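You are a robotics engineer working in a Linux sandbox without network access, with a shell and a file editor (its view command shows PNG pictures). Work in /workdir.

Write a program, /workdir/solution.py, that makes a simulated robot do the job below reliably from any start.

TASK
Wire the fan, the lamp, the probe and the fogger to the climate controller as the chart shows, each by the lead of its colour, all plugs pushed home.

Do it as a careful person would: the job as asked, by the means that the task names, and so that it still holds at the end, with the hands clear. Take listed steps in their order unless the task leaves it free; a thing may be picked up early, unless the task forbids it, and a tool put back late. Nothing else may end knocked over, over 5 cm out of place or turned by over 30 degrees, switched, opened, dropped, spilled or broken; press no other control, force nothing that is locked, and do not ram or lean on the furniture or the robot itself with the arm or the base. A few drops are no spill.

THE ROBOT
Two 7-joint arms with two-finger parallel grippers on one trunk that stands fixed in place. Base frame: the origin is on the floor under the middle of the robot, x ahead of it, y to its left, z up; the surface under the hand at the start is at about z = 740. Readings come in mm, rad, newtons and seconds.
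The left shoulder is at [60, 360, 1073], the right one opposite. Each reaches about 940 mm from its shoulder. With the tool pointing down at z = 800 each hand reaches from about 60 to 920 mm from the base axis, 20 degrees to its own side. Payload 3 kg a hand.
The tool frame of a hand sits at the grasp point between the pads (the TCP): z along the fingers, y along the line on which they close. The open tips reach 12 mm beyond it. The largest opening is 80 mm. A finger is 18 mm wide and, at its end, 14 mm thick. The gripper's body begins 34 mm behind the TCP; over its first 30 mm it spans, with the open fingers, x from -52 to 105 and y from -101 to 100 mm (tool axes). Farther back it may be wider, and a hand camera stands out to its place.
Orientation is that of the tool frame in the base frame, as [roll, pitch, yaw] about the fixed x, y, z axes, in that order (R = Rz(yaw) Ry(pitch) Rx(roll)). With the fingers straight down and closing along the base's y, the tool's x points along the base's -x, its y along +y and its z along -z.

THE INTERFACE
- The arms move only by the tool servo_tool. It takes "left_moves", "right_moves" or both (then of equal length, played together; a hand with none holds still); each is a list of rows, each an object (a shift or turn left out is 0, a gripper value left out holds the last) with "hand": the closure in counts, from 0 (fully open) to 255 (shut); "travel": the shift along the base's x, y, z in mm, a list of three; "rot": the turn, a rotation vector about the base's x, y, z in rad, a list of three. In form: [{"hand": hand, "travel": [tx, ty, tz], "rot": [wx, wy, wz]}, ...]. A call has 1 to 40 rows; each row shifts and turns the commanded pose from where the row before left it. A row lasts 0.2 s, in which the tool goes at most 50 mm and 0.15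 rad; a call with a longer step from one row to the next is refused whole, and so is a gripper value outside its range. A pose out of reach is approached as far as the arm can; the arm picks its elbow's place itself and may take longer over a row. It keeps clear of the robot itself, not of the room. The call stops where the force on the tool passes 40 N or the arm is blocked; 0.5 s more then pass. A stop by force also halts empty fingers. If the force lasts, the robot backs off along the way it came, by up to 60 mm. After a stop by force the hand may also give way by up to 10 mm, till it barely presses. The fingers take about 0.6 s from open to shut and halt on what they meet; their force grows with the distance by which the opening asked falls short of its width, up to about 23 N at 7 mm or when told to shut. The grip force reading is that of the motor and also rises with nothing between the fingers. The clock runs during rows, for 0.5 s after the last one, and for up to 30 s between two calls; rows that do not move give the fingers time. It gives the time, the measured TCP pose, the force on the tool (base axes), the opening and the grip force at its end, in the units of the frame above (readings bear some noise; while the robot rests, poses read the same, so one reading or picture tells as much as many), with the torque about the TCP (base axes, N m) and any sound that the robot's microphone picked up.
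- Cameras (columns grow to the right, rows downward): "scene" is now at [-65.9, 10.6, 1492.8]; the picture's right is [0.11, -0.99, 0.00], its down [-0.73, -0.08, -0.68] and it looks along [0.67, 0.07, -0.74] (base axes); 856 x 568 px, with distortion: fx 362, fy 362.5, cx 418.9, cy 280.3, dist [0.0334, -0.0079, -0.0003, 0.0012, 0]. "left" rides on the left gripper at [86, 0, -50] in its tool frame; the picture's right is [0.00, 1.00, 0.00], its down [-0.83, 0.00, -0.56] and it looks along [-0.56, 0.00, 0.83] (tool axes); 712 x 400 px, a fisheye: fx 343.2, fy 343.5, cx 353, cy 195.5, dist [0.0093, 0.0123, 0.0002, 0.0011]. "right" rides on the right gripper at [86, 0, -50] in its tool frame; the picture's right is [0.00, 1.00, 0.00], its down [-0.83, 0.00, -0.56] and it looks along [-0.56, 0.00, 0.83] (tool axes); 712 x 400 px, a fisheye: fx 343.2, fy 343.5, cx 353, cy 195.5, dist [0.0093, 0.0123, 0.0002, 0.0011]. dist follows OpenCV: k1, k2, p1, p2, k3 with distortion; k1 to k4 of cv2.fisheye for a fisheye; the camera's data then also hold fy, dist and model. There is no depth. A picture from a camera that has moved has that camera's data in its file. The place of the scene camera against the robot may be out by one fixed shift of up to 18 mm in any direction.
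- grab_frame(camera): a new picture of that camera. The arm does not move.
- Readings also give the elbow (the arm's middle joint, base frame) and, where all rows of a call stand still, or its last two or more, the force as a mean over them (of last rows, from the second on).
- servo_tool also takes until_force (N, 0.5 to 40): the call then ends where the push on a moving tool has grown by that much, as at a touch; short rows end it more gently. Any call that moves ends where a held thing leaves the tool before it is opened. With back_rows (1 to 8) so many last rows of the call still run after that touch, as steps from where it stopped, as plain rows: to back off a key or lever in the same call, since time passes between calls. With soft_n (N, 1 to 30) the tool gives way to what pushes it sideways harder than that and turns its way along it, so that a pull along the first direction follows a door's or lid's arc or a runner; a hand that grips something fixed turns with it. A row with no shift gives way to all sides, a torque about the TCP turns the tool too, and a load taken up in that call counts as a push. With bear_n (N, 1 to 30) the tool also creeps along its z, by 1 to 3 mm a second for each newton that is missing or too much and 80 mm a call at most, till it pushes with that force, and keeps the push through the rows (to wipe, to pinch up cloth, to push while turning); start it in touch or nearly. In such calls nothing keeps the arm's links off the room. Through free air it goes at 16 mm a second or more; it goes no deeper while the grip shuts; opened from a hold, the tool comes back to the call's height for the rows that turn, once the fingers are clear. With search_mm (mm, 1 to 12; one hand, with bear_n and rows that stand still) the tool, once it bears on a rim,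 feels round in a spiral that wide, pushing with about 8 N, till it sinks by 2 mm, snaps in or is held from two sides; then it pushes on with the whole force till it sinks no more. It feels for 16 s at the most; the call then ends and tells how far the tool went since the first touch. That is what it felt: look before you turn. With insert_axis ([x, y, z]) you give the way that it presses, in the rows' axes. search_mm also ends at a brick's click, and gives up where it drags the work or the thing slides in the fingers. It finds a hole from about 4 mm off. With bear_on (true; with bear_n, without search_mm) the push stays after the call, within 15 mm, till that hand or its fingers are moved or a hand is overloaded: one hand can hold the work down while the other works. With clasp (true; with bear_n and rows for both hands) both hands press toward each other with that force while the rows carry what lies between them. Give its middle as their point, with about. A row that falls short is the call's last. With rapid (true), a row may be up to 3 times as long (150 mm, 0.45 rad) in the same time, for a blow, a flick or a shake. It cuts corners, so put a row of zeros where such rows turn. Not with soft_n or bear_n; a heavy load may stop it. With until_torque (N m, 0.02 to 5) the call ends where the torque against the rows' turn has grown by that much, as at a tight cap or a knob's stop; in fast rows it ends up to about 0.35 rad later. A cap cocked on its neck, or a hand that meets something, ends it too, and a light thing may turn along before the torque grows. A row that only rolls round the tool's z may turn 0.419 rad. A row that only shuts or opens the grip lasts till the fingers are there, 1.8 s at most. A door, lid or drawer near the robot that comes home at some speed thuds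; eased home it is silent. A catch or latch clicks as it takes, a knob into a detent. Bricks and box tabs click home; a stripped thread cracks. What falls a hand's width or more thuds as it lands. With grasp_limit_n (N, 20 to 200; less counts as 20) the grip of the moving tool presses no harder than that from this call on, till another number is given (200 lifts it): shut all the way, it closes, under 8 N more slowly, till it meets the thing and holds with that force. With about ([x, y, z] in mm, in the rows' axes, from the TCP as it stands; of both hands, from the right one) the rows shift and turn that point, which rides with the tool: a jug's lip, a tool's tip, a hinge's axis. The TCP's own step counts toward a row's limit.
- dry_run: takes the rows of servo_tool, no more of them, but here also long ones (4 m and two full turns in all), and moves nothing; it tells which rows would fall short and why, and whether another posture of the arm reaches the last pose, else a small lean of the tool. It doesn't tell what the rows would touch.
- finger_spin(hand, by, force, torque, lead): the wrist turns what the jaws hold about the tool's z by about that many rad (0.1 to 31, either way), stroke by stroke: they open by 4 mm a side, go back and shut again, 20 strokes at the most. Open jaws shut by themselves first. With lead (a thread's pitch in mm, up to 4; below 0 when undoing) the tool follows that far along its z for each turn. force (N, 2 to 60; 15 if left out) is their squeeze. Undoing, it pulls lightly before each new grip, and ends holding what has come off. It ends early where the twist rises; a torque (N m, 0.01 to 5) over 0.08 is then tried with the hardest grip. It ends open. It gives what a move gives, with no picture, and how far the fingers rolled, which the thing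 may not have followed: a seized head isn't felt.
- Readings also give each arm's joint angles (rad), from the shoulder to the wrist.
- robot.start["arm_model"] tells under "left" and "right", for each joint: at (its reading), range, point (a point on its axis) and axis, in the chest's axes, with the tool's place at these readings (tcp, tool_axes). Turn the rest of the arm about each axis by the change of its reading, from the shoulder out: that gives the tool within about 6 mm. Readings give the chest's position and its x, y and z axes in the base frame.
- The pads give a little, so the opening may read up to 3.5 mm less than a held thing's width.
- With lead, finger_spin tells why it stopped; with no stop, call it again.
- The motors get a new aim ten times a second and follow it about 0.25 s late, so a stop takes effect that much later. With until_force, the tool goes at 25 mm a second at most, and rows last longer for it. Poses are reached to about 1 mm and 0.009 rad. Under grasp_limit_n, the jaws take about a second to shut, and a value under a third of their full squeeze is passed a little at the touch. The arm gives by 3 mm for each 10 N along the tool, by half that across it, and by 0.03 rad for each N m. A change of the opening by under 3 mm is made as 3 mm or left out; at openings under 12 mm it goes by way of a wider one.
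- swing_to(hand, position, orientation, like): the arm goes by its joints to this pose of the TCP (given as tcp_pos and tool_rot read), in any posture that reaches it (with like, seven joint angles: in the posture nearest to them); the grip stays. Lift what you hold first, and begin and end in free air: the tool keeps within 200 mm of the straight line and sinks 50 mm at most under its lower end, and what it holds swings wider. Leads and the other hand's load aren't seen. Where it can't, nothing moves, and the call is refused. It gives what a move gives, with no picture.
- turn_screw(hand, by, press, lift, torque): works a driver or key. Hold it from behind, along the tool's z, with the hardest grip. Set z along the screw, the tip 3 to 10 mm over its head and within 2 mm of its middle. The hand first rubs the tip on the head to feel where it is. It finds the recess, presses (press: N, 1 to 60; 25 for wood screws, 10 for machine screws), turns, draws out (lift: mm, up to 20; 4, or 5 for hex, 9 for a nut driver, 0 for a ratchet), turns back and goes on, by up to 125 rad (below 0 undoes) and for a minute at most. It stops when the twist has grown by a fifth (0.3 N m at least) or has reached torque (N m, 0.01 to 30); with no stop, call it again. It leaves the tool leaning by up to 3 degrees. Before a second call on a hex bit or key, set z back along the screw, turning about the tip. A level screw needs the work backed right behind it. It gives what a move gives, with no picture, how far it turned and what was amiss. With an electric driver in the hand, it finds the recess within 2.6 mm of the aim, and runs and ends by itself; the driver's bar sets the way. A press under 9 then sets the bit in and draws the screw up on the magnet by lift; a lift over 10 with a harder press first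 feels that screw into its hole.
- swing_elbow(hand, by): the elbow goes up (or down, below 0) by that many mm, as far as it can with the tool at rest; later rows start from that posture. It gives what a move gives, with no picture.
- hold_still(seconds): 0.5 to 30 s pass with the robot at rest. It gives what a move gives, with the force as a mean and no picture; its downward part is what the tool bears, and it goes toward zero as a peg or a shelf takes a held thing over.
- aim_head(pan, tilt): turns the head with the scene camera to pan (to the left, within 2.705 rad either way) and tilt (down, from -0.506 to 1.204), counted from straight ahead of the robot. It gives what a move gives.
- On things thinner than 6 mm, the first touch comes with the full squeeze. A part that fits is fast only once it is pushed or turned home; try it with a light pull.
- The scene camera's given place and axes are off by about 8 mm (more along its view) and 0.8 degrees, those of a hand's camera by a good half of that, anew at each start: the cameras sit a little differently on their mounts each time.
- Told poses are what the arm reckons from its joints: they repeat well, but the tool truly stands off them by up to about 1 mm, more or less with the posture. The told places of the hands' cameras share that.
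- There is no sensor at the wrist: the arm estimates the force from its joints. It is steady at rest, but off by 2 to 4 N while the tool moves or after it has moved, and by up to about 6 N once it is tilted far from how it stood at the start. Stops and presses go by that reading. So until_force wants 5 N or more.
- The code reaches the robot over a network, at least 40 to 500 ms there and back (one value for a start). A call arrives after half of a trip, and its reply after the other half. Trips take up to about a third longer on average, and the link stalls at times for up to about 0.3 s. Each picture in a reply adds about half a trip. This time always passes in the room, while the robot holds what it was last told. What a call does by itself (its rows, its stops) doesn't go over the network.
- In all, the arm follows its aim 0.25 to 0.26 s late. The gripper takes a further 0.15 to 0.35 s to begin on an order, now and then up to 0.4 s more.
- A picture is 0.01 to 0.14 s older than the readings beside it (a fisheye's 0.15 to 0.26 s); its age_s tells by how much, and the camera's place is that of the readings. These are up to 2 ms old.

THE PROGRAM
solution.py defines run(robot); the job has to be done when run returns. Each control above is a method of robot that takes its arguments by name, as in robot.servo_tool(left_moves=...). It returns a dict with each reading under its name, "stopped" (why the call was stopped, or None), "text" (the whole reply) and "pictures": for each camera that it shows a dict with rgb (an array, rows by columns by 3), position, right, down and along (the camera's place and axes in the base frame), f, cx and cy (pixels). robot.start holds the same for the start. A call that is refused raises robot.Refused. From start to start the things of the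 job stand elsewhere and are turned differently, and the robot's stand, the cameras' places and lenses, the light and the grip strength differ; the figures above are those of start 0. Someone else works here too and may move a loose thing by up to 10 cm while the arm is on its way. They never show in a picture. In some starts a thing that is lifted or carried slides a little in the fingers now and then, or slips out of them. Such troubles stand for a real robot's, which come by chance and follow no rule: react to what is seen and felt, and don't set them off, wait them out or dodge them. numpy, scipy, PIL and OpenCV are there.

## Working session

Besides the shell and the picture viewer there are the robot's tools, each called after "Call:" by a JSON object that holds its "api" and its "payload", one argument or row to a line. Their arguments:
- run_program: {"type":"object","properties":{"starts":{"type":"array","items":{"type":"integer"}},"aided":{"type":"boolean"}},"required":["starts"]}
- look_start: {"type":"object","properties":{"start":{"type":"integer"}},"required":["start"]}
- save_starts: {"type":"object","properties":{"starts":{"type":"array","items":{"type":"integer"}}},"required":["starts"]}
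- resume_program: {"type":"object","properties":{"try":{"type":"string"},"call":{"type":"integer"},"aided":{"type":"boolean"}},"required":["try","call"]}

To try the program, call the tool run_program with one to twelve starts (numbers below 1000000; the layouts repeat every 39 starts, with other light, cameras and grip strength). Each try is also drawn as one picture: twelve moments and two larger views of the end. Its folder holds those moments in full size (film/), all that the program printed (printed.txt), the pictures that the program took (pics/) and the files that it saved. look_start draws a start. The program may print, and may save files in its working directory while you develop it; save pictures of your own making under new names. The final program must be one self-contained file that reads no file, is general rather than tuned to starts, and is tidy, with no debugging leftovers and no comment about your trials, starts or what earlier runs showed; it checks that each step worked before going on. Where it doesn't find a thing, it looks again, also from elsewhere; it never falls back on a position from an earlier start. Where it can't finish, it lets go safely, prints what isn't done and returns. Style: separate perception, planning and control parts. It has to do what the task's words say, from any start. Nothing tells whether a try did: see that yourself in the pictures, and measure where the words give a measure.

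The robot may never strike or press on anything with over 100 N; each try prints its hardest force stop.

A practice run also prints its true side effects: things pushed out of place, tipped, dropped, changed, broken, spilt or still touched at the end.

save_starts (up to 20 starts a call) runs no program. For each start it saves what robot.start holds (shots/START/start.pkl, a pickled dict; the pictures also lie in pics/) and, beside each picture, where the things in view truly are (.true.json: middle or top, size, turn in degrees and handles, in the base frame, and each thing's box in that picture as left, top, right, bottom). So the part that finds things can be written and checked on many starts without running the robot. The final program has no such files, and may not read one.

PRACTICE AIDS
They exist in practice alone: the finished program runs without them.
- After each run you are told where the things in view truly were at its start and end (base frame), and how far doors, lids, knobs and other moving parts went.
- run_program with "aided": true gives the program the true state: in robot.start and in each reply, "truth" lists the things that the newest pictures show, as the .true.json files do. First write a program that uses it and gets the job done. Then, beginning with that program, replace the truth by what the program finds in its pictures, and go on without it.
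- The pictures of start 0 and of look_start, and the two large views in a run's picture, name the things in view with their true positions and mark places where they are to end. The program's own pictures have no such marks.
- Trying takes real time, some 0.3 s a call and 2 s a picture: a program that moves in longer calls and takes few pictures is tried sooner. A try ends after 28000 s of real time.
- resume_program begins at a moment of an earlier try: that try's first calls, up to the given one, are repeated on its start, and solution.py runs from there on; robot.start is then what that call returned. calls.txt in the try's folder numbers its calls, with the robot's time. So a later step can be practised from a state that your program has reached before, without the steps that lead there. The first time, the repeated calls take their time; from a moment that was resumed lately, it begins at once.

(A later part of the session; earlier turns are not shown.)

View /workdir/view/a.png

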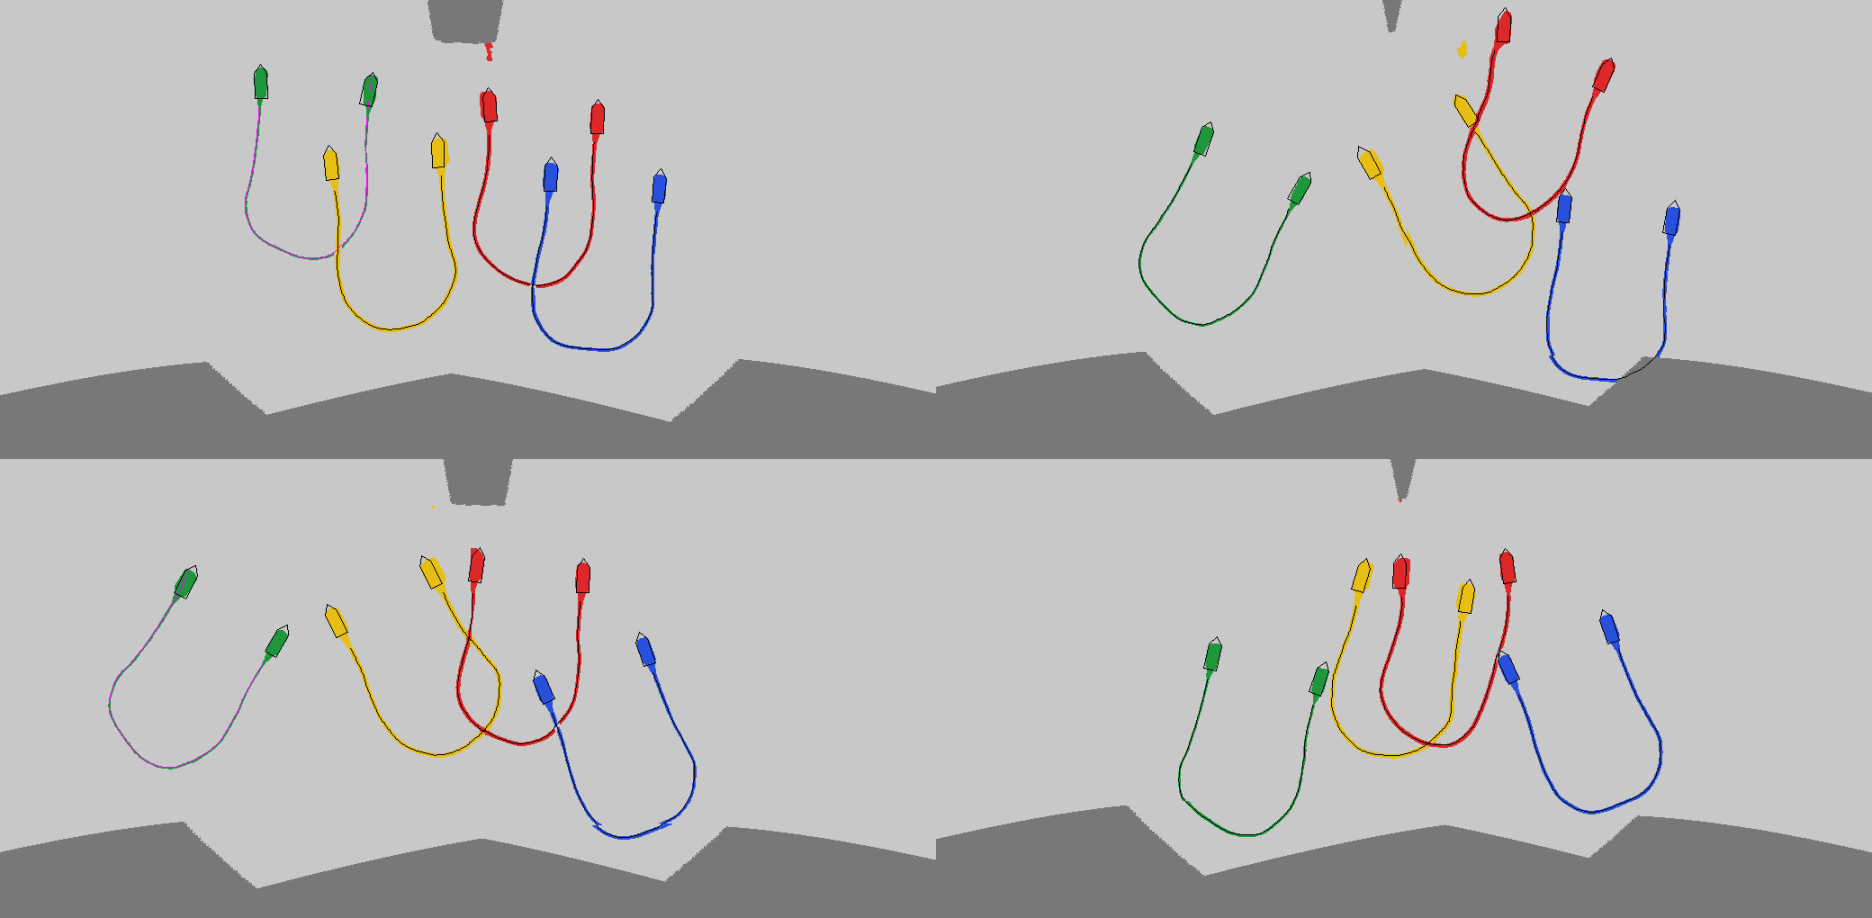

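View /workdir/view/b.png

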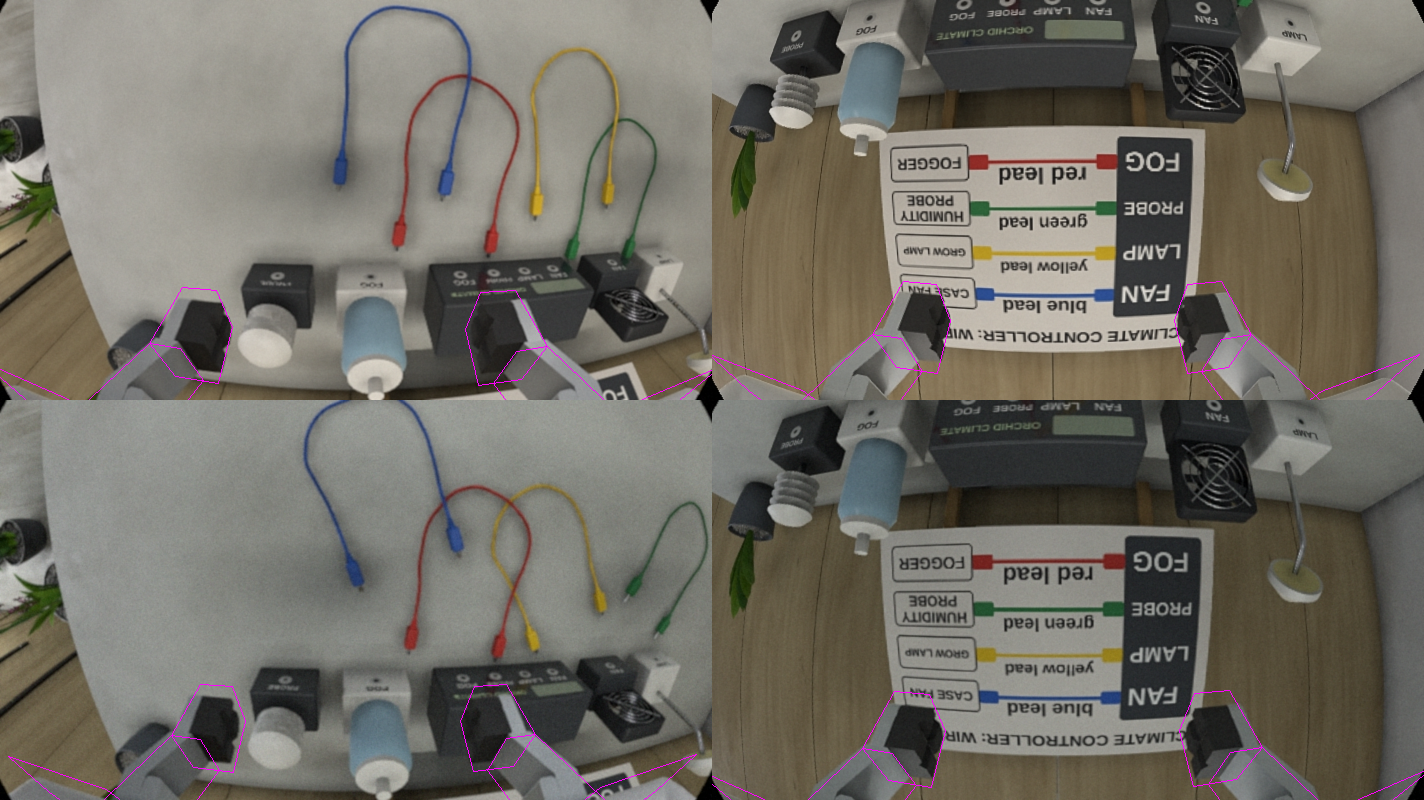

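```bash
cd /workdir && ls -la . src dev && cat src/a_base.py && cat src/b_view.py
```

```text
.:
total 64
drwxr-xr-x  9 agent agent  4096 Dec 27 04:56 .
drwxr-xr-x 22 root  root   4096 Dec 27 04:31 ..
drwxr-xr-x  2 agent agent  4096 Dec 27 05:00 dev
drwxr-xr-x  2 agent agent  4096 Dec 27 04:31 pics
drwxr-xr-x 17 agent agent  4096 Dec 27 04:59 runs
drwxr-xr-x 28 agent agent  4096 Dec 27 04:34 shots
-rw-r--r--  1 agent agent 27697 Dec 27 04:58 solution.py
drwxr-xr-x  2 agent agent  4096 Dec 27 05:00 src
drwxr-xr-x  3 agent agent  4096 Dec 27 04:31 start0
drwxr-xr-x  2 agent agent  4096 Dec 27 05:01 view

dev:
total 48
drwxr-xr-x 2 agent agent 4096 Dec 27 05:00 .
drwxr-xr-x 9 agent agent 4096 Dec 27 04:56 ..
-rw-r--r-- 1 agent agent 1563 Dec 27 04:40 exp_head.py
-rw-r--r-- 1 agent agent 1734 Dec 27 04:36 lib.py
-rw-r--r-- 1 agent agent  634 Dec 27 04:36 m.py
-rw-r--r-- 1 agent agent  416 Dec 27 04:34 mont.py
-rw-r--r-- 1 agent agent 1712 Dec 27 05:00 off.py
-rw-r--r-- 1 agent agent 1891 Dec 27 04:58 survey_test.py
-rw-r--r-- 1 agent agent 1385 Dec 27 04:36 t1.py
-rw-r--r-- 1 agent agent 1407 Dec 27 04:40 t2.py
-rw-r--r-- 1 agent agent  749 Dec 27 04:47 t3.py
-rw-r--r-- 1 agent agent 1422 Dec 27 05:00 t4.py

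src:
total 52
drwxr-xr-x 2 agent agent  4096 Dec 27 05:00 .
drwxr-xr-x 9 agent agent  4096 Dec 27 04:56 ..
-rw-r--r-- 1 agent agent  3154 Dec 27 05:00 a_base.py
-rw-r--r-- 1 agent agent 15293 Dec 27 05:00 b_view.py
-rw-r--r-- 1 agent agent 12259 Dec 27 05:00 c_leads.py
-rw-r--r-- 1 agent agent  2530 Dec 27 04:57 d_kin.py
-rw-r--r-- 1 agent agent  4823 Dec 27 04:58 f_arm.py
"""Wire the fan, lamp, probe and fogger to the climate controller as the chart shows.

The hand cameras find the sockets and read their labels and the chart. The
leads are then wired one by one, always the uppermost first; a lead that is in
the way or out of reach is carried elsewhere by its cord.

Lengths are in mm and angles in rad. Once the sockets are found, all poses are
in the bench frame: its origin is on the table under the middle of the
controller's front, x points into the devices, y along their row and z up.
"""
import itertools
from dataclasses import dataclass, field

import cv2
import numpy as np
from scipy import ndimage
from scipy.optimize import least_squares, linear_sum_assignment
from scipy.spatial.transform import Rotation

HANDS = ("left", "right")
SIDE = {"left": 1.0, "right": -1.0}
PORTS = ("FAN", "LAMP", "PROBE", "FOG")
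HUES = {"red": 2.0, "yellow": 46.0, "green": 138.0, "blue": 220.0}
COLOURS = tuple(HUES)
TABLE_Z = 740.0

# The parts.
SOCKET_HEIGHT = 32.0
RING_RADIUS = 8.0
BODY_HALF = np.array([14.0, 7.0, 7.0])
BODY_ROUNDING = 1.5
BOOT_END = 24.0
PIN_LENGTH = 14.0
CORD_RADIUS = 2.25
CORD_LENGTH = 400.0

# The gripper.
FULL_OPENING = 80.0
FINGER_THICKNESS = 14.0
FINGER_HALF_WIDTH = 9.0
FINGER_REACH = 12.3

UP = np.array([0.0, 0.0, 1.0])


class Trouble(Exception):
    """A step did not work; the job goes on with a fresh look."""


# --------------------------------------------------------------------------
# Geometry
# --------------------------------------------------------------------------

def turn(axis, angle):
    return Rotation.from_euler(axis, angle).as_matrix()


def rotation_vector(matrix):
    return Rotation.from_matrix(matrix).as_rotvec()


def wrap(angle):
    return (angle + np.pi) % (2 * np.pi) - np.pi


def direction(heading):
    return np.stack([np.cos(heading), np.sin(heading)], axis=-1)


@dataclass
class Pose:
    pos: np.ndarray
    rot: np.ndarray

    def __post_init__(self):
        self.pos = np.asarray(self.pos, float)

    def __matmul__(self, other):
        return Pose(self.apply(other.pos), self.rot @ other.rot)

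    def apply(self, points):
        return np.asarray(points, float) @ self.rot.T + self.pos

    def inverse(self):
        return Pose(-self.pos @ self.rot, self.rot.T)

    def shifted(self, shift):
        return Pose(self.pos + shift, self.rot)

    def gap(self, other):
        """Distance and angle to another pose."""
        return (np.linalg.norm(other.pos - self.pos),
                np.linalg.norm(rotation_vector(other.rot @ self.rot.T)))

    @property
    def heading(self):
        return np.arctan2(self.rot[1, 0], self.rot[0, 0])


def tool_pose(pos, heading=0.0, tilt=0.0):
    """Fingers down, tipped toward the heading by tilt, with the camera behind."""
    return Pose(pos, turn("z", heading) @ turn("y", -tilt) @ np.diag([-1.0, 1.0, -1.0]))


def patch_points(centre, heading, along, across):
    """A grid of points in the plane around a centre, turned to a heading."""
    a, b = np.meshgrid(along, across)
    return centre + a.reshape(-1, 1) * direction(heading) + b.reshape(-1, 1) * direction(heading + np.pi / 2)


# --------------------------------------------------------------------------
# Perception: cameras and colours
# --------------------------------------------------------------------------

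class View:
    """A hand camera's fisheye picture and the pose that it was taken from."""

    def __init__(self, hand, picture, tool, opening):
        self.hand, self.tool, self.opening, self.rgb = hand, tool, opening, picture["rgb"]
        axes = np.array([picture["right"], picture["down"], picture["along"]]).T
        self.told = Pose(picture["position"], Rotation.from_matrix(axes).as_matrix())
        self.pose, self.gripper = self.told, tool
        self.focal = np.array([picture["f"], picture["fy"]])
        self.centre = np.array([picture["cx"], picture["cy"]])
        self.distortion = np.asarray(picture["dist"], float)
        self.balanced = white_balance(self.rgb)

    def place(self, bench, mount):
        """Put the view into the bench frame, corrected for how the camera sits on its mount."""
        self.pose, self.gripper = bench.inverse() @ self.told @ mount, bench.inverse() @ self.tool
        return self

    def project(self, points):
        local = (np.asarray(points, float) - self.pose.pos) @ self.pose.rot
        radius = np.hypot(local[..., 0], local[..., 1]) + 1e-9
        angle = np.arctan2(radius, local[..., 2])
        bent = angle * np.polyval(np.r_[self.distortion[::-1], 1.0], angle ** 2)
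        return local[..., :2] * (bent / radius)[..., None] * self.focal + self.centre

    def scale(self, points):
        """Pixels per mm at these points."""
        return self.focal[0] / np.linalg.norm(points - self.pose.pos, axis=-1)

    def sees(self, points):
        """Whether points fall inside the picture, and not behind the gripper."""
        rows, columns = self.rgb.shape[:2]
        free = np.zeros((rows, columns), np.uint8)
        cv2.circle(free, tuple(self.centre.astype(int)), int(1.06 * self.focal[0]), 1, -1)
        for corners in finger_blocks(self.opening):
            outline = cv2.convexHull(self.project(self.gripper.apply(corners)).astype(np.int32))
            cv2.fillConvexPoly(free, outline, 0)
            cv2.polylines(free, [outline], True, 0, 9)
        free[[0, 1, -2, -1]] = free[:, [0, 1, -2, -1]] = 0
        pixel = np.clip(self.project(points), 0, [columns - 1, rows - 1]).astype(int)
        return free[pixel[..., 1], pixel[..., 0]] > 0

    def sample(self, points):
        return self.sample_pixels(self.project(points))

    def sample_pixels(self, pixel):
        pixel = pixel.astype(np.float32)
        return cv2.remap(self.balanced, pixel[..., 0], pixel[..., 1], cv2.INTER_LINEAR)

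    def brightness(self, points):
        return self.sample(points).mean(axis=-1)


def finger_blocks(opening):
    """The corners of blocks that enclose the fingers and the palm, in the tool frame."""
    profiles = ([(0, 12.5), (12, 12.5), (0, -9), (15, -9)], [(5, -9), (15, -9), (16, -36), (30, -36)])
    for side in (-1, 1):
        for profile in profiles:
            yield [(x, side * (opening / 2 + y), z) for y, z in profile for x in (-10, 10)]
        yield [(x, side * y, -35) for y in (60, 80, 101) for x in (-20, 0, 22)]


def white_balance(rgb):
    """The picture as floats, with its greyish parts made neutral."""
    image = rgb.astype(np.float32)
    pixels = image[::4, ::4].reshape(-1, 3)
    top, bottom = pixels.max(axis=1), pixels.min(axis=1)
    grey = pixels[(top > 50) & (top < 250) & (top - bottom < 0.25 * top)]
    if len(grey) < 50:
        return image
    return image / np.median(grey / grey.mean(axis=1, keepdims=True), axis=0).astype(np.float32)


def chroma(rgb):
    """Colour as a complex number: its angle is the hue, and grey is zero."""
    red, green, blue = rgb[..., 0], rgb[..., 1], rgb[..., 2]
    return red - (green + blue) / 2 + 1j * (green - blue) * np.sqrt(0.75)


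def colour_labels(rgb):
    """The index of each pixel's lead colour, or -1."""
    tint = chroma(rgb)
    vivid = np.abs(tint) > np.maximum(0.3 * rgb.max(axis=-1), 14.0)
    labels = np.full(tint.shape, -1, np.int8)
    for index, hue in enumerate(HUES.values()):
        labels[vivid & (np.abs(wrap(np.angle(tint) - np.radians(hue))) < np.radians(21))] = index
    return labels


def upright_grid(x, ys, zs):
    """Points of an upright plane, in rows and columns."""
    y, z = np.meshgrid(ys, zs)
    return np.stack([np.full_like(y, x), y, z], axis=-1)


# --------------------------------------------------------------------------
# Perception: sockets, labels and the chart
# --------------------------------------------------------------------------

@dataclass(eq=False)
class Socket:
    pos: np.ndarray
    on_controller: bool
    port: str = ""

    def seat(self):
        """The pose of a plug's body when it is home."""
        return Pose(self.pos - [BODY_HALF[0], 0, 0], np.eye(3))

    def __str__(self):
        return f"the {'controller' if self.on_controller else 'device'} socket {self.port}"


def find_rings(view, x, ys, zs):
    """Dark holes in light rings on the upright plane at x, as (contrast, point)."""
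    grid = upright_grid(x, ys, zs)
    grey = cv2.GaussianBlur(view.brightness(grid), (0, 0), 0.6)

    def around(radius):
        offsets = radius * direction(np.arange(12) * np.pi / 6)
        return np.array([ndimage.shift(grey, offset, order=1) for offset in offsets])

    ring = np.concatenate([around(5.0), around(6.2)])
    low, high = ring.min(axis=0), ring.max(axis=0)
    contrast = (low - grey - 0.5 * (high - low)) / (ring.mean(axis=0) + 20)
    peaks = (contrast == ndimage.maximum_filter(contrast, 15)) & (contrast > 0.06)
    return [(contrast[row, column], grid[row, column]) for row, column in np.argwhere(peaks)]


def ring_pixel(view, point):
    """The exact pixel of a ring's middle: where its brightness gradients meet."""
    span = np.arange(-11, 11.01, 0.25)
    offsets = np.stack(np.meshgrid(span, span), axis=-1)
    window = np.clip(RING_RADIUS + 2 - np.linalg.norm(offsets, axis=-1), 0, 1)
    for _ in range(4):
        grey = view.brightness(upright_grid(point[0], point[1] + span, point[2] + span))
        d_row, d_column = np.gradient(cv2.GaussianBlur(grey, (0, 0), 2))
        normal = (np.stack([-d_row, d_column], axis=-1) * window[..., None]).reshape(-1, 2)
        shift = np.linalg.lstsq(normal, (normal * offsets.reshape(-1, 2)).sum(axis=1), rcond=None)[0]
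        point = point + np.r_[0.0, shift]
    return view.project(point)


def rings_over_table(view, table_z):
    """Rings anywhere ahead of the camera, placed at the height of a socket."""
    eye, height = view.pose.pos, table_z + SOCKET_HEIGHT
    found = []
    for x in eye[0] + np.arange(150, 520, 25):
        for contrast, point in find_rings(view, x, eye[1] + np.arange(-380.0, 380), height + np.arange(-18.0, 19)):
            found.append((contrast, eye + (point - eye) * (height - eye[2]) / (point[2] - eye[2])))
    rings = []
    for _, point in sorted(found, key=lambda item: -item[0]):
        if all(np.linalg.norm(point - other) > 20 for other in rings):
            rings.append(point)
    return np.array(rings).reshape(-1, 3)


def controller_frame(rings):
    """The bench frame from four evenly spaced rings in a line, or None."""
    best, frame = 2.5, None
    for four in itertools.combinations(rings[np.argsort(rings[:, 1])], len(PORTS)):
        four = np.array(four)
        steps = np.diff(four[:, :2], axis=0)
        step = steps.mean(axis=0)
        unevenness = np.abs((steps - step) * [0.4, 1.0]).max()
        if 30 < step[1] < 60 and abs(step[0]) < 0.5 * step[1] and unevenness < best:
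            in_line = rings[np.abs((rings - four.mean(axis=0))[:, :2] @ [step[1], -step[0]]) < 25 * step[1]]
            slope = np.polyfit(in_line[:, 1], in_line[:, 0], 1)[0]
            best, frame = unevenness, Pose(four.mean(axis=0) - SOCKET_HEIGHT * UP, turn("z", -np.arctan(slope)))
    return frame


class Rig:
    """The bench frame, the sockets and the cameras' mounting errors, fitted to all sightings of rings."""

    def __init__(self):
        self.bench = Pose(np.zeros(3), np.eye(3))
        self.mounts = {hand: Pose(np.zeros(3), np.eye(3)) for hand in HANDS}
        self.points, self.sightings = [], []

    def place(self, view):
        return view.place(self.bench, self.mounts[view.hand])

    def add(self, view):
        """Take in the rings that a view shows along the row, and fit anew."""
        ys = np.arange(-330.0, 330) + self.place(view).pose.pos[1]
        rings = find_rings(view, 0.0, ys, SOCKET_HEIGHT + np.arange(-24.0, 25))
        if len(rings) < 2:
            return
        level = np.median([point[2] for _, point in rings])
        rings = np.array([point for _, point in rings if abs(point[2] - level) < 7
                          and -view.pose.pos[0] > 0.45 * np.linalg.norm(point - view.pose.pos)])
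        if len(rings) < 2:
            return
        seen = {}
        for point, y in zip(rings, self._aligned(rings[:, 1], view.pose.pos[1])):
            near = [i for i, known in enumerate(self.points) if abs(known[1] - y) < 15]
            if not near:
                self.points.append(np.array([0.0, y, SOCKET_HEIGHT]))
            seen.setdefault(near[0] if near else len(self.points) - 1, ring_pixel(view, point))
        self.sightings.append((view, list(seen), np.array(list(seen.values()))))
        self._fit()

    def _aligned(self, ys, eye):
        """Places along the row, shifted and stretched a little to match the known ones."""
        if not self.points:
            return ys
        known = np.array(self.points)[:, 1]
        tries = [eye + (ys - eye) * stretch + shift
                 for stretch in np.arange(0.92, 1.09, 0.01) for shift in range(-30, 31, 2)]
        return min(tries, key=lambda t: np.minimum(np.abs(t[:, None] - known).min(axis=1), 10).sum()
                   + 0.05 * np.abs(t - ys).sum())

    def _fit(self):
        def mounts_of(values):
            return {hand: Pose(v[:3], Rotation.from_rotvec(v[3:] / 500).as_matrix())
                    for hand, v in zip(HANDS, values[:12].reshape(2, 6))}

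        def residuals(values):
            mounts, points = mounts_of(values), values[12:].reshape(-1, 3)
            parts = [values[:12] / 10]
            for view, indices, pixels in self.sightings:
                parts.append((view.place(self.bench, mounts[view.hand]).project(points[indices]) - pixels).ravel())
            line = np.polyval(np.polyfit(points[:, 1], points[:, 0], 1), points[:, 1])
            parts += [(points[:, 0] - line) / 2, (points[:, 2] - points[:, 2].mean()) / 2]
            parts.append([points[:, 2].mean() - SOCKET_HEIGHT])
            return np.concatenate(parts)

        start = [np.r_[m.pos, rotation_vector(m.rot) * 500] for m in self.mounts.values()] + self.points
        values = least_squares(residuals, np.concatenate(start), loss="soft_l1", f_scale=0.6, max_nfev=40).x
        self.mounts, points = mounts_of(values), values[12:].reshape(-1, 3)
        slope, offset = np.polyfit(points[:, 1], points[:, 0], 1)
        change = Pose([offset, 0, 0], turn("z", -np.arctan(slope)))
        self.bench, self.points = self.bench @ change, list(change.inverse().apply(points))
        for view, _, _ in self.sightings:
            self.place(view)

    def sockets(self):
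        """The rings seen at least twice: the four in the middle are the controller's."""
        counts = np.bincount(sum((indices for _, indices, _ in self.sightings), []), minlength=len(self.points))
        points = sorted((p for p, n in zip(self.points, counts) if n >= 2), key=lambda p: abs(p[1]))
        return [Socket(point, index < len(PORTS)) for index, point in enumerate(points)]


def word_shape(ink):
    """A word's ink, cropped and brought to a standard size, and its width over its height."""
    rows, columns = np.nonzero(ink > 0.5)
    if len(rows) < 10:
        return np.zeros(12 * 48), 1.0
    crop = ink[rows.min():rows.max() + 1, columns.min():columns.max() + 1].astype(np.float32)
    shape = cv2.GaussianBlur(cv2.resize(crop, (48, 12), interpolation=cv2.INTER_AREA), (0, 0), 0.9).ravel()
    return (shape - shape.mean()) / (shape.std() * np.sqrt(shape.size) + 1e-6), crop.shape[1] / crop.shape[0]


def ink_of(grey):
    """How much each pixel differs from the ground, from 0 to 1, without marks that run off the patch."""
    ground = np.median(grey)
    ink = np.abs(grey - ground)
    ink = np.clip(ink / (np.percentile(ink, 96) + 1e-6), 0, 1)
    parts, _ = ndimage.label(ink > 0.5)
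    border = np.unique(np.r_[parts[0], parts[-1], parts[:, 0], parts[:, -1]])
    return ink * ~np.isin(parts, border[border > 0])


def read_ports(patches):
    """Which of four patches bears which port's name, or None if they are not plain to read."""
    models = []
    for port in PORTS:
        canvas = np.zeros((90, 320), np.uint8)
        cv2.putText(canvas, port, (10, 70), cv2.FONT_HERSHEY_SIMPLEX, 2.0, 255, 8)
        models.append(word_shape(canvas / 255.0))
    words = [word_shape(ink_of(patch)) for patch in patches]
    likeness = np.array([[shape @ model - 0.5 * abs(np.log(aspect / model_aspect))
                          for model, model_aspect in models] for shape, aspect in words])
    rows, columns = linear_sum_assignment(-likeness)
    return [PORTS[c] for c in columns] if likeness[rows, columns].mean() > 0.3 else None


def read_labels(sockets, views):
    """Name the sockets after the labels above them; tells whether that worked."""
    def patch(socket):
        grid = upright_grid(socket.pos[0], socket.pos[1] - np.arange(-22, 22, 0.25),
                            socket.pos[2] + np.arange(23.5, 9, -0.25))

        def sharpness(view):
            sight = socket.pos - view.pose.pos
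            return view.sees(grid).all() * sight[0] / (sight @ sight)
        return max(views, key=sharpness).brightness(grid)

    for on_controller in (True, False):
        group = [s for s in sockets if s.on_controller == on_controller]
        ports = read_ports([patch(s) for s in group]) if len(group) == len(PORTS) else None
        if ports is None:
            return False
        for socket, port in zip(group, ports):
            socket.port = port
    return True


def read_chart(view):
    """The colour of each port's lead: a bar on the chart with the port's name at its left end."""
    step = 0.5
    grid = upright_grid(150.0, np.arange(300, -300, -step), np.arange(470, 90, -step))
    rgb = view.sample(grid)
    labels = np.where(view.sees(grid), colour_labels(rgb), -1)
    patches = []
    for index in range(len(COLOURS)):
        _, _, boxes, _ = cv2.connectedComponentsWithStats((labels == index).astype(np.uint8))
        bars = [box for box in boxes[1:] if box[2] * step > 70 and box[2] > 4 * box[3]]
        if not bars:
            return None
        left, top, width, height, _ = max(bars, key=lambda box: box[2])
        middle, half = top + height // 2, int(0.13 * width)
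        patch = rgb[max(middle - half, 0):middle + half, max(left - int(0.58 * width), 0):left - 2]
        if patch.size == 0:
            return None
        patches.append(patch.mean(axis=-1))
    ports = read_ports(patches)
    return ports and dict(zip(ports, COLOURS))
```

```bash
cd /workdir && cat src/c_leads.py && cat src/d_kin.py
```

```text
# --------------------------------------------------------------------------
# Perception: plugs and cords
# --------------------------------------------------------------------------

class TableMap:
    """The table from above at 1 mm a cell: which lead's colour shows where."""

    def __init__(self, views, low, high):
        self.low = np.array(low, float)
        x, y = np.meshgrid(np.arange(low[0], high[0]), np.arange(low[1], high[1]), indexing="ij")
        points = np.stack([x, y, np.full(x.shape, 3.0)], axis=-1)
        self.labels = np.full(x.shape, -1, np.int8)
        detail = np.zeros(x.shape)
        for view in views:
            sight = view.pose.pos - points
            fine = view.sees(points) * sight[..., 2] / np.linalg.norm(sight, axis=-1) ** 2
            self.labels = np.where(fine > detail, colour_labels(view.sample(points)), self.labels)
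            detail = np.maximum(detail, fine)
        self.seen = detail > 0

    def at(self, layer, points, outside=0):
        cells = np.rint(np.asarray(points)[..., :2] - self.low).astype(int)
        inside = ((cells >= 0) & (cells < layer.shape)).all(axis=-1)
        cells = np.clip(cells, 0, np.array(layer.shape) - 1)
        return np.where(inside, layer[cells[..., 0], cells[..., 1]], outside)

    def mask(self, colour):
        return self.labels == COLOURS.index(colour)


@dataclass(eq=False)
class Plug:
    """A plug's body; its x axis points along the pin."""
    pose: Pose
    socket: Socket = None

    @property
    def xy(self):
        return self.pose.pos[:2]

    @property
    def boot(self):
        return self.pose.apply([-BOOT_END, 0, 0])[:2]


@dataclass(eq=False)
class Lead:
    colour: str
    plugs: list
    cord: np.ndarray = field(default_factory=lambda: np.zeros((0, 2)))
    whole: bool = False
    under: set = field(default_factory=set)

    @property
    def loose(self):
        return [plug for plug in self.plugs if plug.socket is None]

    @property
    def wired(self):
        return len(self.plugs) == 2 and not self.loose


def lying(x, y, heading):
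    return Pose([x, y, BODY_HALF[2]], turn("z", heading))


def body_outline(view, pose):
    """Points of a plug's body (in its frame) along its outline in a picture, and the outline's normals."""
    corners = np.array(list(itertools.product((-1, 1), repeat=3))) * (BODY_HALF - BODY_ROUNDING)
    pixels = view.project(pose.apply(corners))
    hull = cv2.convexHull(pixels.astype(np.float32), returnPoints=False).ravel()
    points, normals = [], []
    for a, b in zip(hull, np.roll(hull, -1)):
        edge = pixels[b] - pixels[a]
        length = np.linalg.norm(edge)
        normal = np.array([edge[1], -edge[0]]) / (length + 1e-9)
        normal *= np.sign(normal @ (pixels[a] - pixels.mean(axis=0)))
        count = int(length / view.scale(pose.pos) / 1.5)
        for t in (np.arange(count) + 0.5) / max(count, 1):
            points.append(corners[a] + t * (corners[b] - corners[a]))
            normals.append(normal)
    return np.array(points).reshape(-1, 3), np.array(normals).reshape(-1, 2)


def colour_edges(view, colour, pixels, normals, reach):
    """How far along each normal the colour ends, in pixels; nan where it does not."""
    offsets = np.arange(-reach - 3, reach + 3.1, 0.25)
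    rgb = view.sample_pixels(pixels[:, None] + offsets[:, None] * normals[:, None])
    own = colour_labels(rgb) == COLOURS.index(colour)
    strength = (chroma(rgb) * np.exp(-1j * np.radians(HUES[colour]))).real
    edges = np.full(len(pixels), np.nan)
    for i, (inside, profile) in enumerate(zip(own, strength)):
        ends = np.nonzero(inside[:-1] & ~inside[1:])[0]
        ends = ends[np.abs(offsets[ends]) <= reach]
        if len(ends):
            end = ends[np.argmin(np.abs(offsets[ends]))]
            first = max(end - 12, 0)
            first += np.argmax(profile[first:end + 1])
            below = np.nonzero(profile[first:end + 10] < profile[first] / 2)[0]
            if len(below):
                edges[i] = offsets[first + below[0]] - 0.125
    return edges


def fit_plug(view, colour, pose_of, values, spread, reach=5.0):
    """Fit a plug's body to the outline of its colour.

    pose_of turns the values into a pose; spread says how far they may stray.
    Returns the values and the share of the outline that agrees with them.
    """
    start = values = np.array(values, float)
    agreement = 0.0
    for span in (reach, 0.6 * reach, 2.0, 1.5):
        points, normals = body_outline(view, pose_of(values))
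        scale = view.scale(pose_of(values).pos)

        def outline(v):
            placed = pose_of(v).apply(points)
            return view.project(placed) + normals * (BODY_ROUNDING * view.scale(placed))[:, None]

        if len(points) < 10:
            return start, 0.0
        guess = outline(values)
        offsets = colour_edges(view, colour, guess, normals, max(span * scale, 1.5))
        found = ~np.isnan(offsets)
        if found.sum() < 8:
            return start, 0.0

        def misfit(v):
            return (((outline(v) - guess) * normals).sum(axis=1) - offsets)[found]

        values = least_squares(lambda v: np.r_[misfit(v), (v - start) / spread], values,
                               loss="soft_l1", f_scale=0.5, x_scale=spread, max_nfev=15).x
        agreement = (np.abs(misfit(values)) < 0.6 + 0.4 * scale).sum() / len(points)
    return values, agreement


def fit_lying_plug(view, colour, pose):
    values, agreement = fit_plug(view, colour, lambda v: lying(*v), [*pose.pos[:2], pose.heading], [8, 8, 0.4])
    return lying(*values), agreement


def plug_guesses(table, colour):
    """Places and headings at which the colour is shaped like a plug with its cord, best first."""
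    own = table.mask(colour).astype(np.float32)
    shown = np.where(table.labels >= 0, np.maximum(own, 0.5), 0.0)
    thick = cv2.blur(own, (11, 11))
    peaks = np.argwhere((thick > 0.62) & (thick >= ndimage.maximum_filter(thick, 9)))
    headings = np.radians(np.arange(0, 360, 8))
    parts = [(1.0, shown, np.arange(-12, 13, 3), np.arange(-5, 6, 2.5)),
             (0.5, shown, np.arange(-32, -16, 2), [-1, 0, 1]),
             (-0.5, own, np.arange(20, 29, 2), np.arange(-6, 7, 2)),
             (-0.4, own, np.arange(-30, -19, 2), [-9, -7, 7, 9]),
             (-0.5, own, np.arange(-12, 13, 3), [-12, 12])]
    shapes = [(weight, layer, np.array([patch_points(0.0, h, along, across) for h in headings]))
              for weight, layer, along, across in parts]
    shifts = patch_points(0.0, 0.0, np.arange(-10, 11, 2), np.arange(-10, 11, 2))
    tried, guesses = [], []
    for peak in peaks[np.argsort(-thick[tuple(peaks.T)])] + table.low:
        if len(tried) < 12 and all(np.linalg.norm(peak - other) > 10 for other in tried):
            tried.append(peak)
            centres = peak + shifts
            score = sum(weight * table.at(layer, centres[:, None, None] + shape).mean(axis=-1)
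                        for weight, layer, shape in shapes)
            place, heading = np.unravel_index(score.argmax(), score.shape)
            guesses.append((score.max(), lying(*centres[place], headings[heading])))
    return [pose for score, pose in sorted(guesses, key=lambda guess: -guess[0]) if score > 0.75]


def nearest_view(views, pose):
    """The view that shows a plug's body largest and unhidden, or None."""
    corners = pose.apply(np.array(list(itertools.product((-1, 1), repeat=3))) * BODY_HALF)
    return max((view for view in views if view.sees(corners).all()), default=None,
               key=lambda view: view.scale(pose.pos))


def seated_plug(views, colour, socket):
    """The plug of this colour in a socket, or None."""
    view = nearest_view(views, socket.seat())
    if view is None:
        return None
    top = socket.seat().apply([np.c_[patch_points(0.0, 0.0, np.arange(-11, 12, 2), [-3, 0, 3]), np.full(36, 7.0)]])
    if (colour_labels(view.sample(top)) == COLOURS.index(colour)).mean() < 0.45:
        return None
    shift, agreement = fit_plug(view, colour, socket.seat().shifted, np.zeros(3), [8.0, 2.0, 0.3])
    return Plug(socket.seat().shifted(shift), socket) if agreement > 0.4 and abs(shift[1]) < 4 else None


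def loose_plugs(table, views, colour, seated):
    plugs = []
    for guess in plug_guesses(table, colour):
        view = nearest_view(views, guess)
        if view is None or any(np.linalg.norm(view.project(guess.pos) - view.project(plug.pose.pos))
                               < 14 * view.scale(guess.pos) for plug in seated):
            continue
        pose, agreement = fit_lying_plug(view, colour, guess)
        if agreement > 0.35 and all(np.linalg.norm(pose.pos[:2] - plug.xy) > 12 for _, plug in plugs):
            plugs.append((agreement, Plug(pose)))
    return [plug for _, plug in sorted(plugs, key=lambda item: -item[0])][:2 - len(seated)]


def trace_cord(table, colour, plug, goal=None, length=1.2 * CORD_LENGTH):
    """Follow a cord from a plug's boot, under other cords and through crossings.

    Returns its middle line in steps of 2 mm, and whether it came to the goal.
    """
    own = cv2.GaussianBlur(table.mask(colour).astype(np.float32), (0, 0), 1.3)
    gain = np.maximum(2.8 * own - 1.5, np.where(table.labels >= 0, -0.2, np.where(table.seen, -1.5, -0.5)))
    stride, bends = np.array([2.0, 4.0, 6.0, 8.0]), np.radians(np.arange(-40, 41, 5))
    starts = patch_points(plug.boot, plug.pose.heading, [0], [-3, 0, 3])
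    paths, headings, scores = starts[:, None], np.full(3, plug.pose.heading + np.pi), np.zeros(3)
    best = (0.0, paths[1], False)
    for step in range(int(length / 8)):
        headings = (headings[:, None] + bends).ravel()
        parent = np.repeat(np.arange(len(paths)), len(bends))
        points = paths[parent, -1][:, None] + direction(headings)[:, None] * stride[:, None]
        scores = scores[parent] + table.at(gain, points, -1.0).mean(axis=1) - 1.5 * np.tile(bends ** 2, len(paths))
        order = np.argsort(-scores)
        states = np.c_[points[:, -1] / 2.5, wrap(headings) / 0.25].round()[order]
        keep = order[np.sort(np.unique(states, axis=0, return_index=True)[1])[:150]]
        paths = np.concatenate([paths[parent[keep]], points[keep]], axis=1)
        headings, scores = headings[keep], scores[keep]
        if goal is not None:
            there = np.nonzero(np.linalg.norm(paths[:, -1] - goal, axis=1) < 9)[0]
            if len(there) and step * 8 > 0.65 * CORD_LENGTH and scores[there[0]] > 0.3 * step:
                return paths[there[0]], True
        if scores[0] > best[0]:
            best = (scores[0], paths[0], False)
        elif scores[0] < best[0] - 10:
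            break
    return best[1:]


def find_lead(table, views, colour, sockets):
    """The lead of a colour, which belongs in these sockets."""
    seated = [plug for socket in sockets if (plug := seated_plug(views, colour, socket))]
    lead = Lead(colour, (loose_plugs(table, views, colour, seated) if len(seated) < 2 else []) + seated)
    if lead.loose:
        goal = lead.plugs[1].boot if len(lead.loose) == 2 else None
        lead.cord, lead.whole = trace_cord(table, colour, lead.plugs[0], goal)
        if len(lead.loose) == 2 and not lead.whole:
            cord, whole = trace_cord(table, colour, lead.plugs[1], lead.plugs[0].boot)
            if whole or len(cord) > len(lead.cord):
                lead.plugs, lead.cord, lead.whole = lead.plugs[::-1], cord, whole
        spines = [patch_points(plug.xy, plug.pose.heading, np.arange(-BOOT_END, 10, 2), [0]) for plug in lead.loose]
        shown = table.at(table.labels, np.concatenate([lead.cord, *spines]), -1)
        lead.under = {other for index, other in enumerate(COLOURS) if other != colour and (shown == index).sum() > 0}
    return lead


def held_plug(view, colour, expected):
    """The pose in the tool frame of the plug between the fingers, or None."""
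    def pose_of(values):
        return view.gripper @ expected @ Pose(values[:3], turn("y", values[3]))

    fits = [fit_plug(view, colour, pose_of, [0, 0, drop, 0], [6.0, 3.0, 4.0, 0.2], reach=4.0) for drop in (0, -4)]
    values, agreement = max(fits, key=lambda fit: fit[1])
    return view.gripper.inverse() @ pose_of(values) if agreement > 0.55 else None


# --------------------------------------------------------------------------
# Planning: reach
# --------------------------------------------------------------------------

class Kinematics:
    """One arm's joints, from the model that the robot gives, in the base frame."""

    def __init__(self, model, chest):
        self.rest = np.array(model["at"])
        self.range = np.array(model["range"])
        self.points = chest.apply(model["point"])
        axes = np.array(model["axis"]) @ chest.rot.T
        self.axes = axes / np.linalg.norm(axes, axis=1, keepdims=True)
        self.tool = chest @ Pose(model["tcp"], Rotation.from_matrix(np.array(model["tool_axes"]).T).as_matrix())

    def forward(self, joints):
        """The tool's pose and its Jacobian."""
        turns = Rotation.from_rotvec(self.axes * (joints - self.rest)[:, None]).as_matrix()
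        chain, points, axes = Pose(np.zeros(3), np.eye(3)), [], []
        for point, axis, rot in zip(self.points, self.axes, turns):
            points.append(chain.apply(point))
            axes.append(chain.rot @ axis)
            chain = chain @ Pose(point - rot @ point, rot)
        tool = chain @ self.tool
        return tool, np.hstack([np.cross(axes, tool.pos - np.array(points)), axes]).T

    def posture(self, target):
        """The joint angles for a pose with upper arm and forearm least twisted, or None."""
        twist = np.diag([0.0, 0, 1, 0, 1, 0, 0])
        joints = self.rest - twist @ self.rest
        weights = np.array([1, 1, 1, 300, 300, 300])
        for _ in range(40):
            tool, jacobian = self.forward(joints)
            error = np.r_[target.pos - tool.pos, rotation_vector(target.rot @ tool.rot.T)] * weights
            jacobian = jacobian * weights[:, None]
            step = np.linalg.solve(jacobian.T @ jacobian + 50 * twist + 50 * np.eye(7),
                                   jacobian.T @ error - 50 * twist @ joints)
            if np.abs(step).max() < 0.01:
                return joints if np.linalg.norm(error) < 3.0 else None
            joints = joints + step * min(1.0, 0.4 / np.abs(step).max())
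        return None

    def margin(self, target):
        """How far the joints stay from their ends at a pose; below zero it is out of reach."""
        joints = self.posture(target)
        if joints is None:
            return -1.0
        bend, twist = joints[3] - 0.8, 1.5 - np.abs(joints[[2, 4]]).max()
        return min((joints - self.range[:, 0]).min(), (self.range[:, 1] - joints).min(), bend, twist)
```

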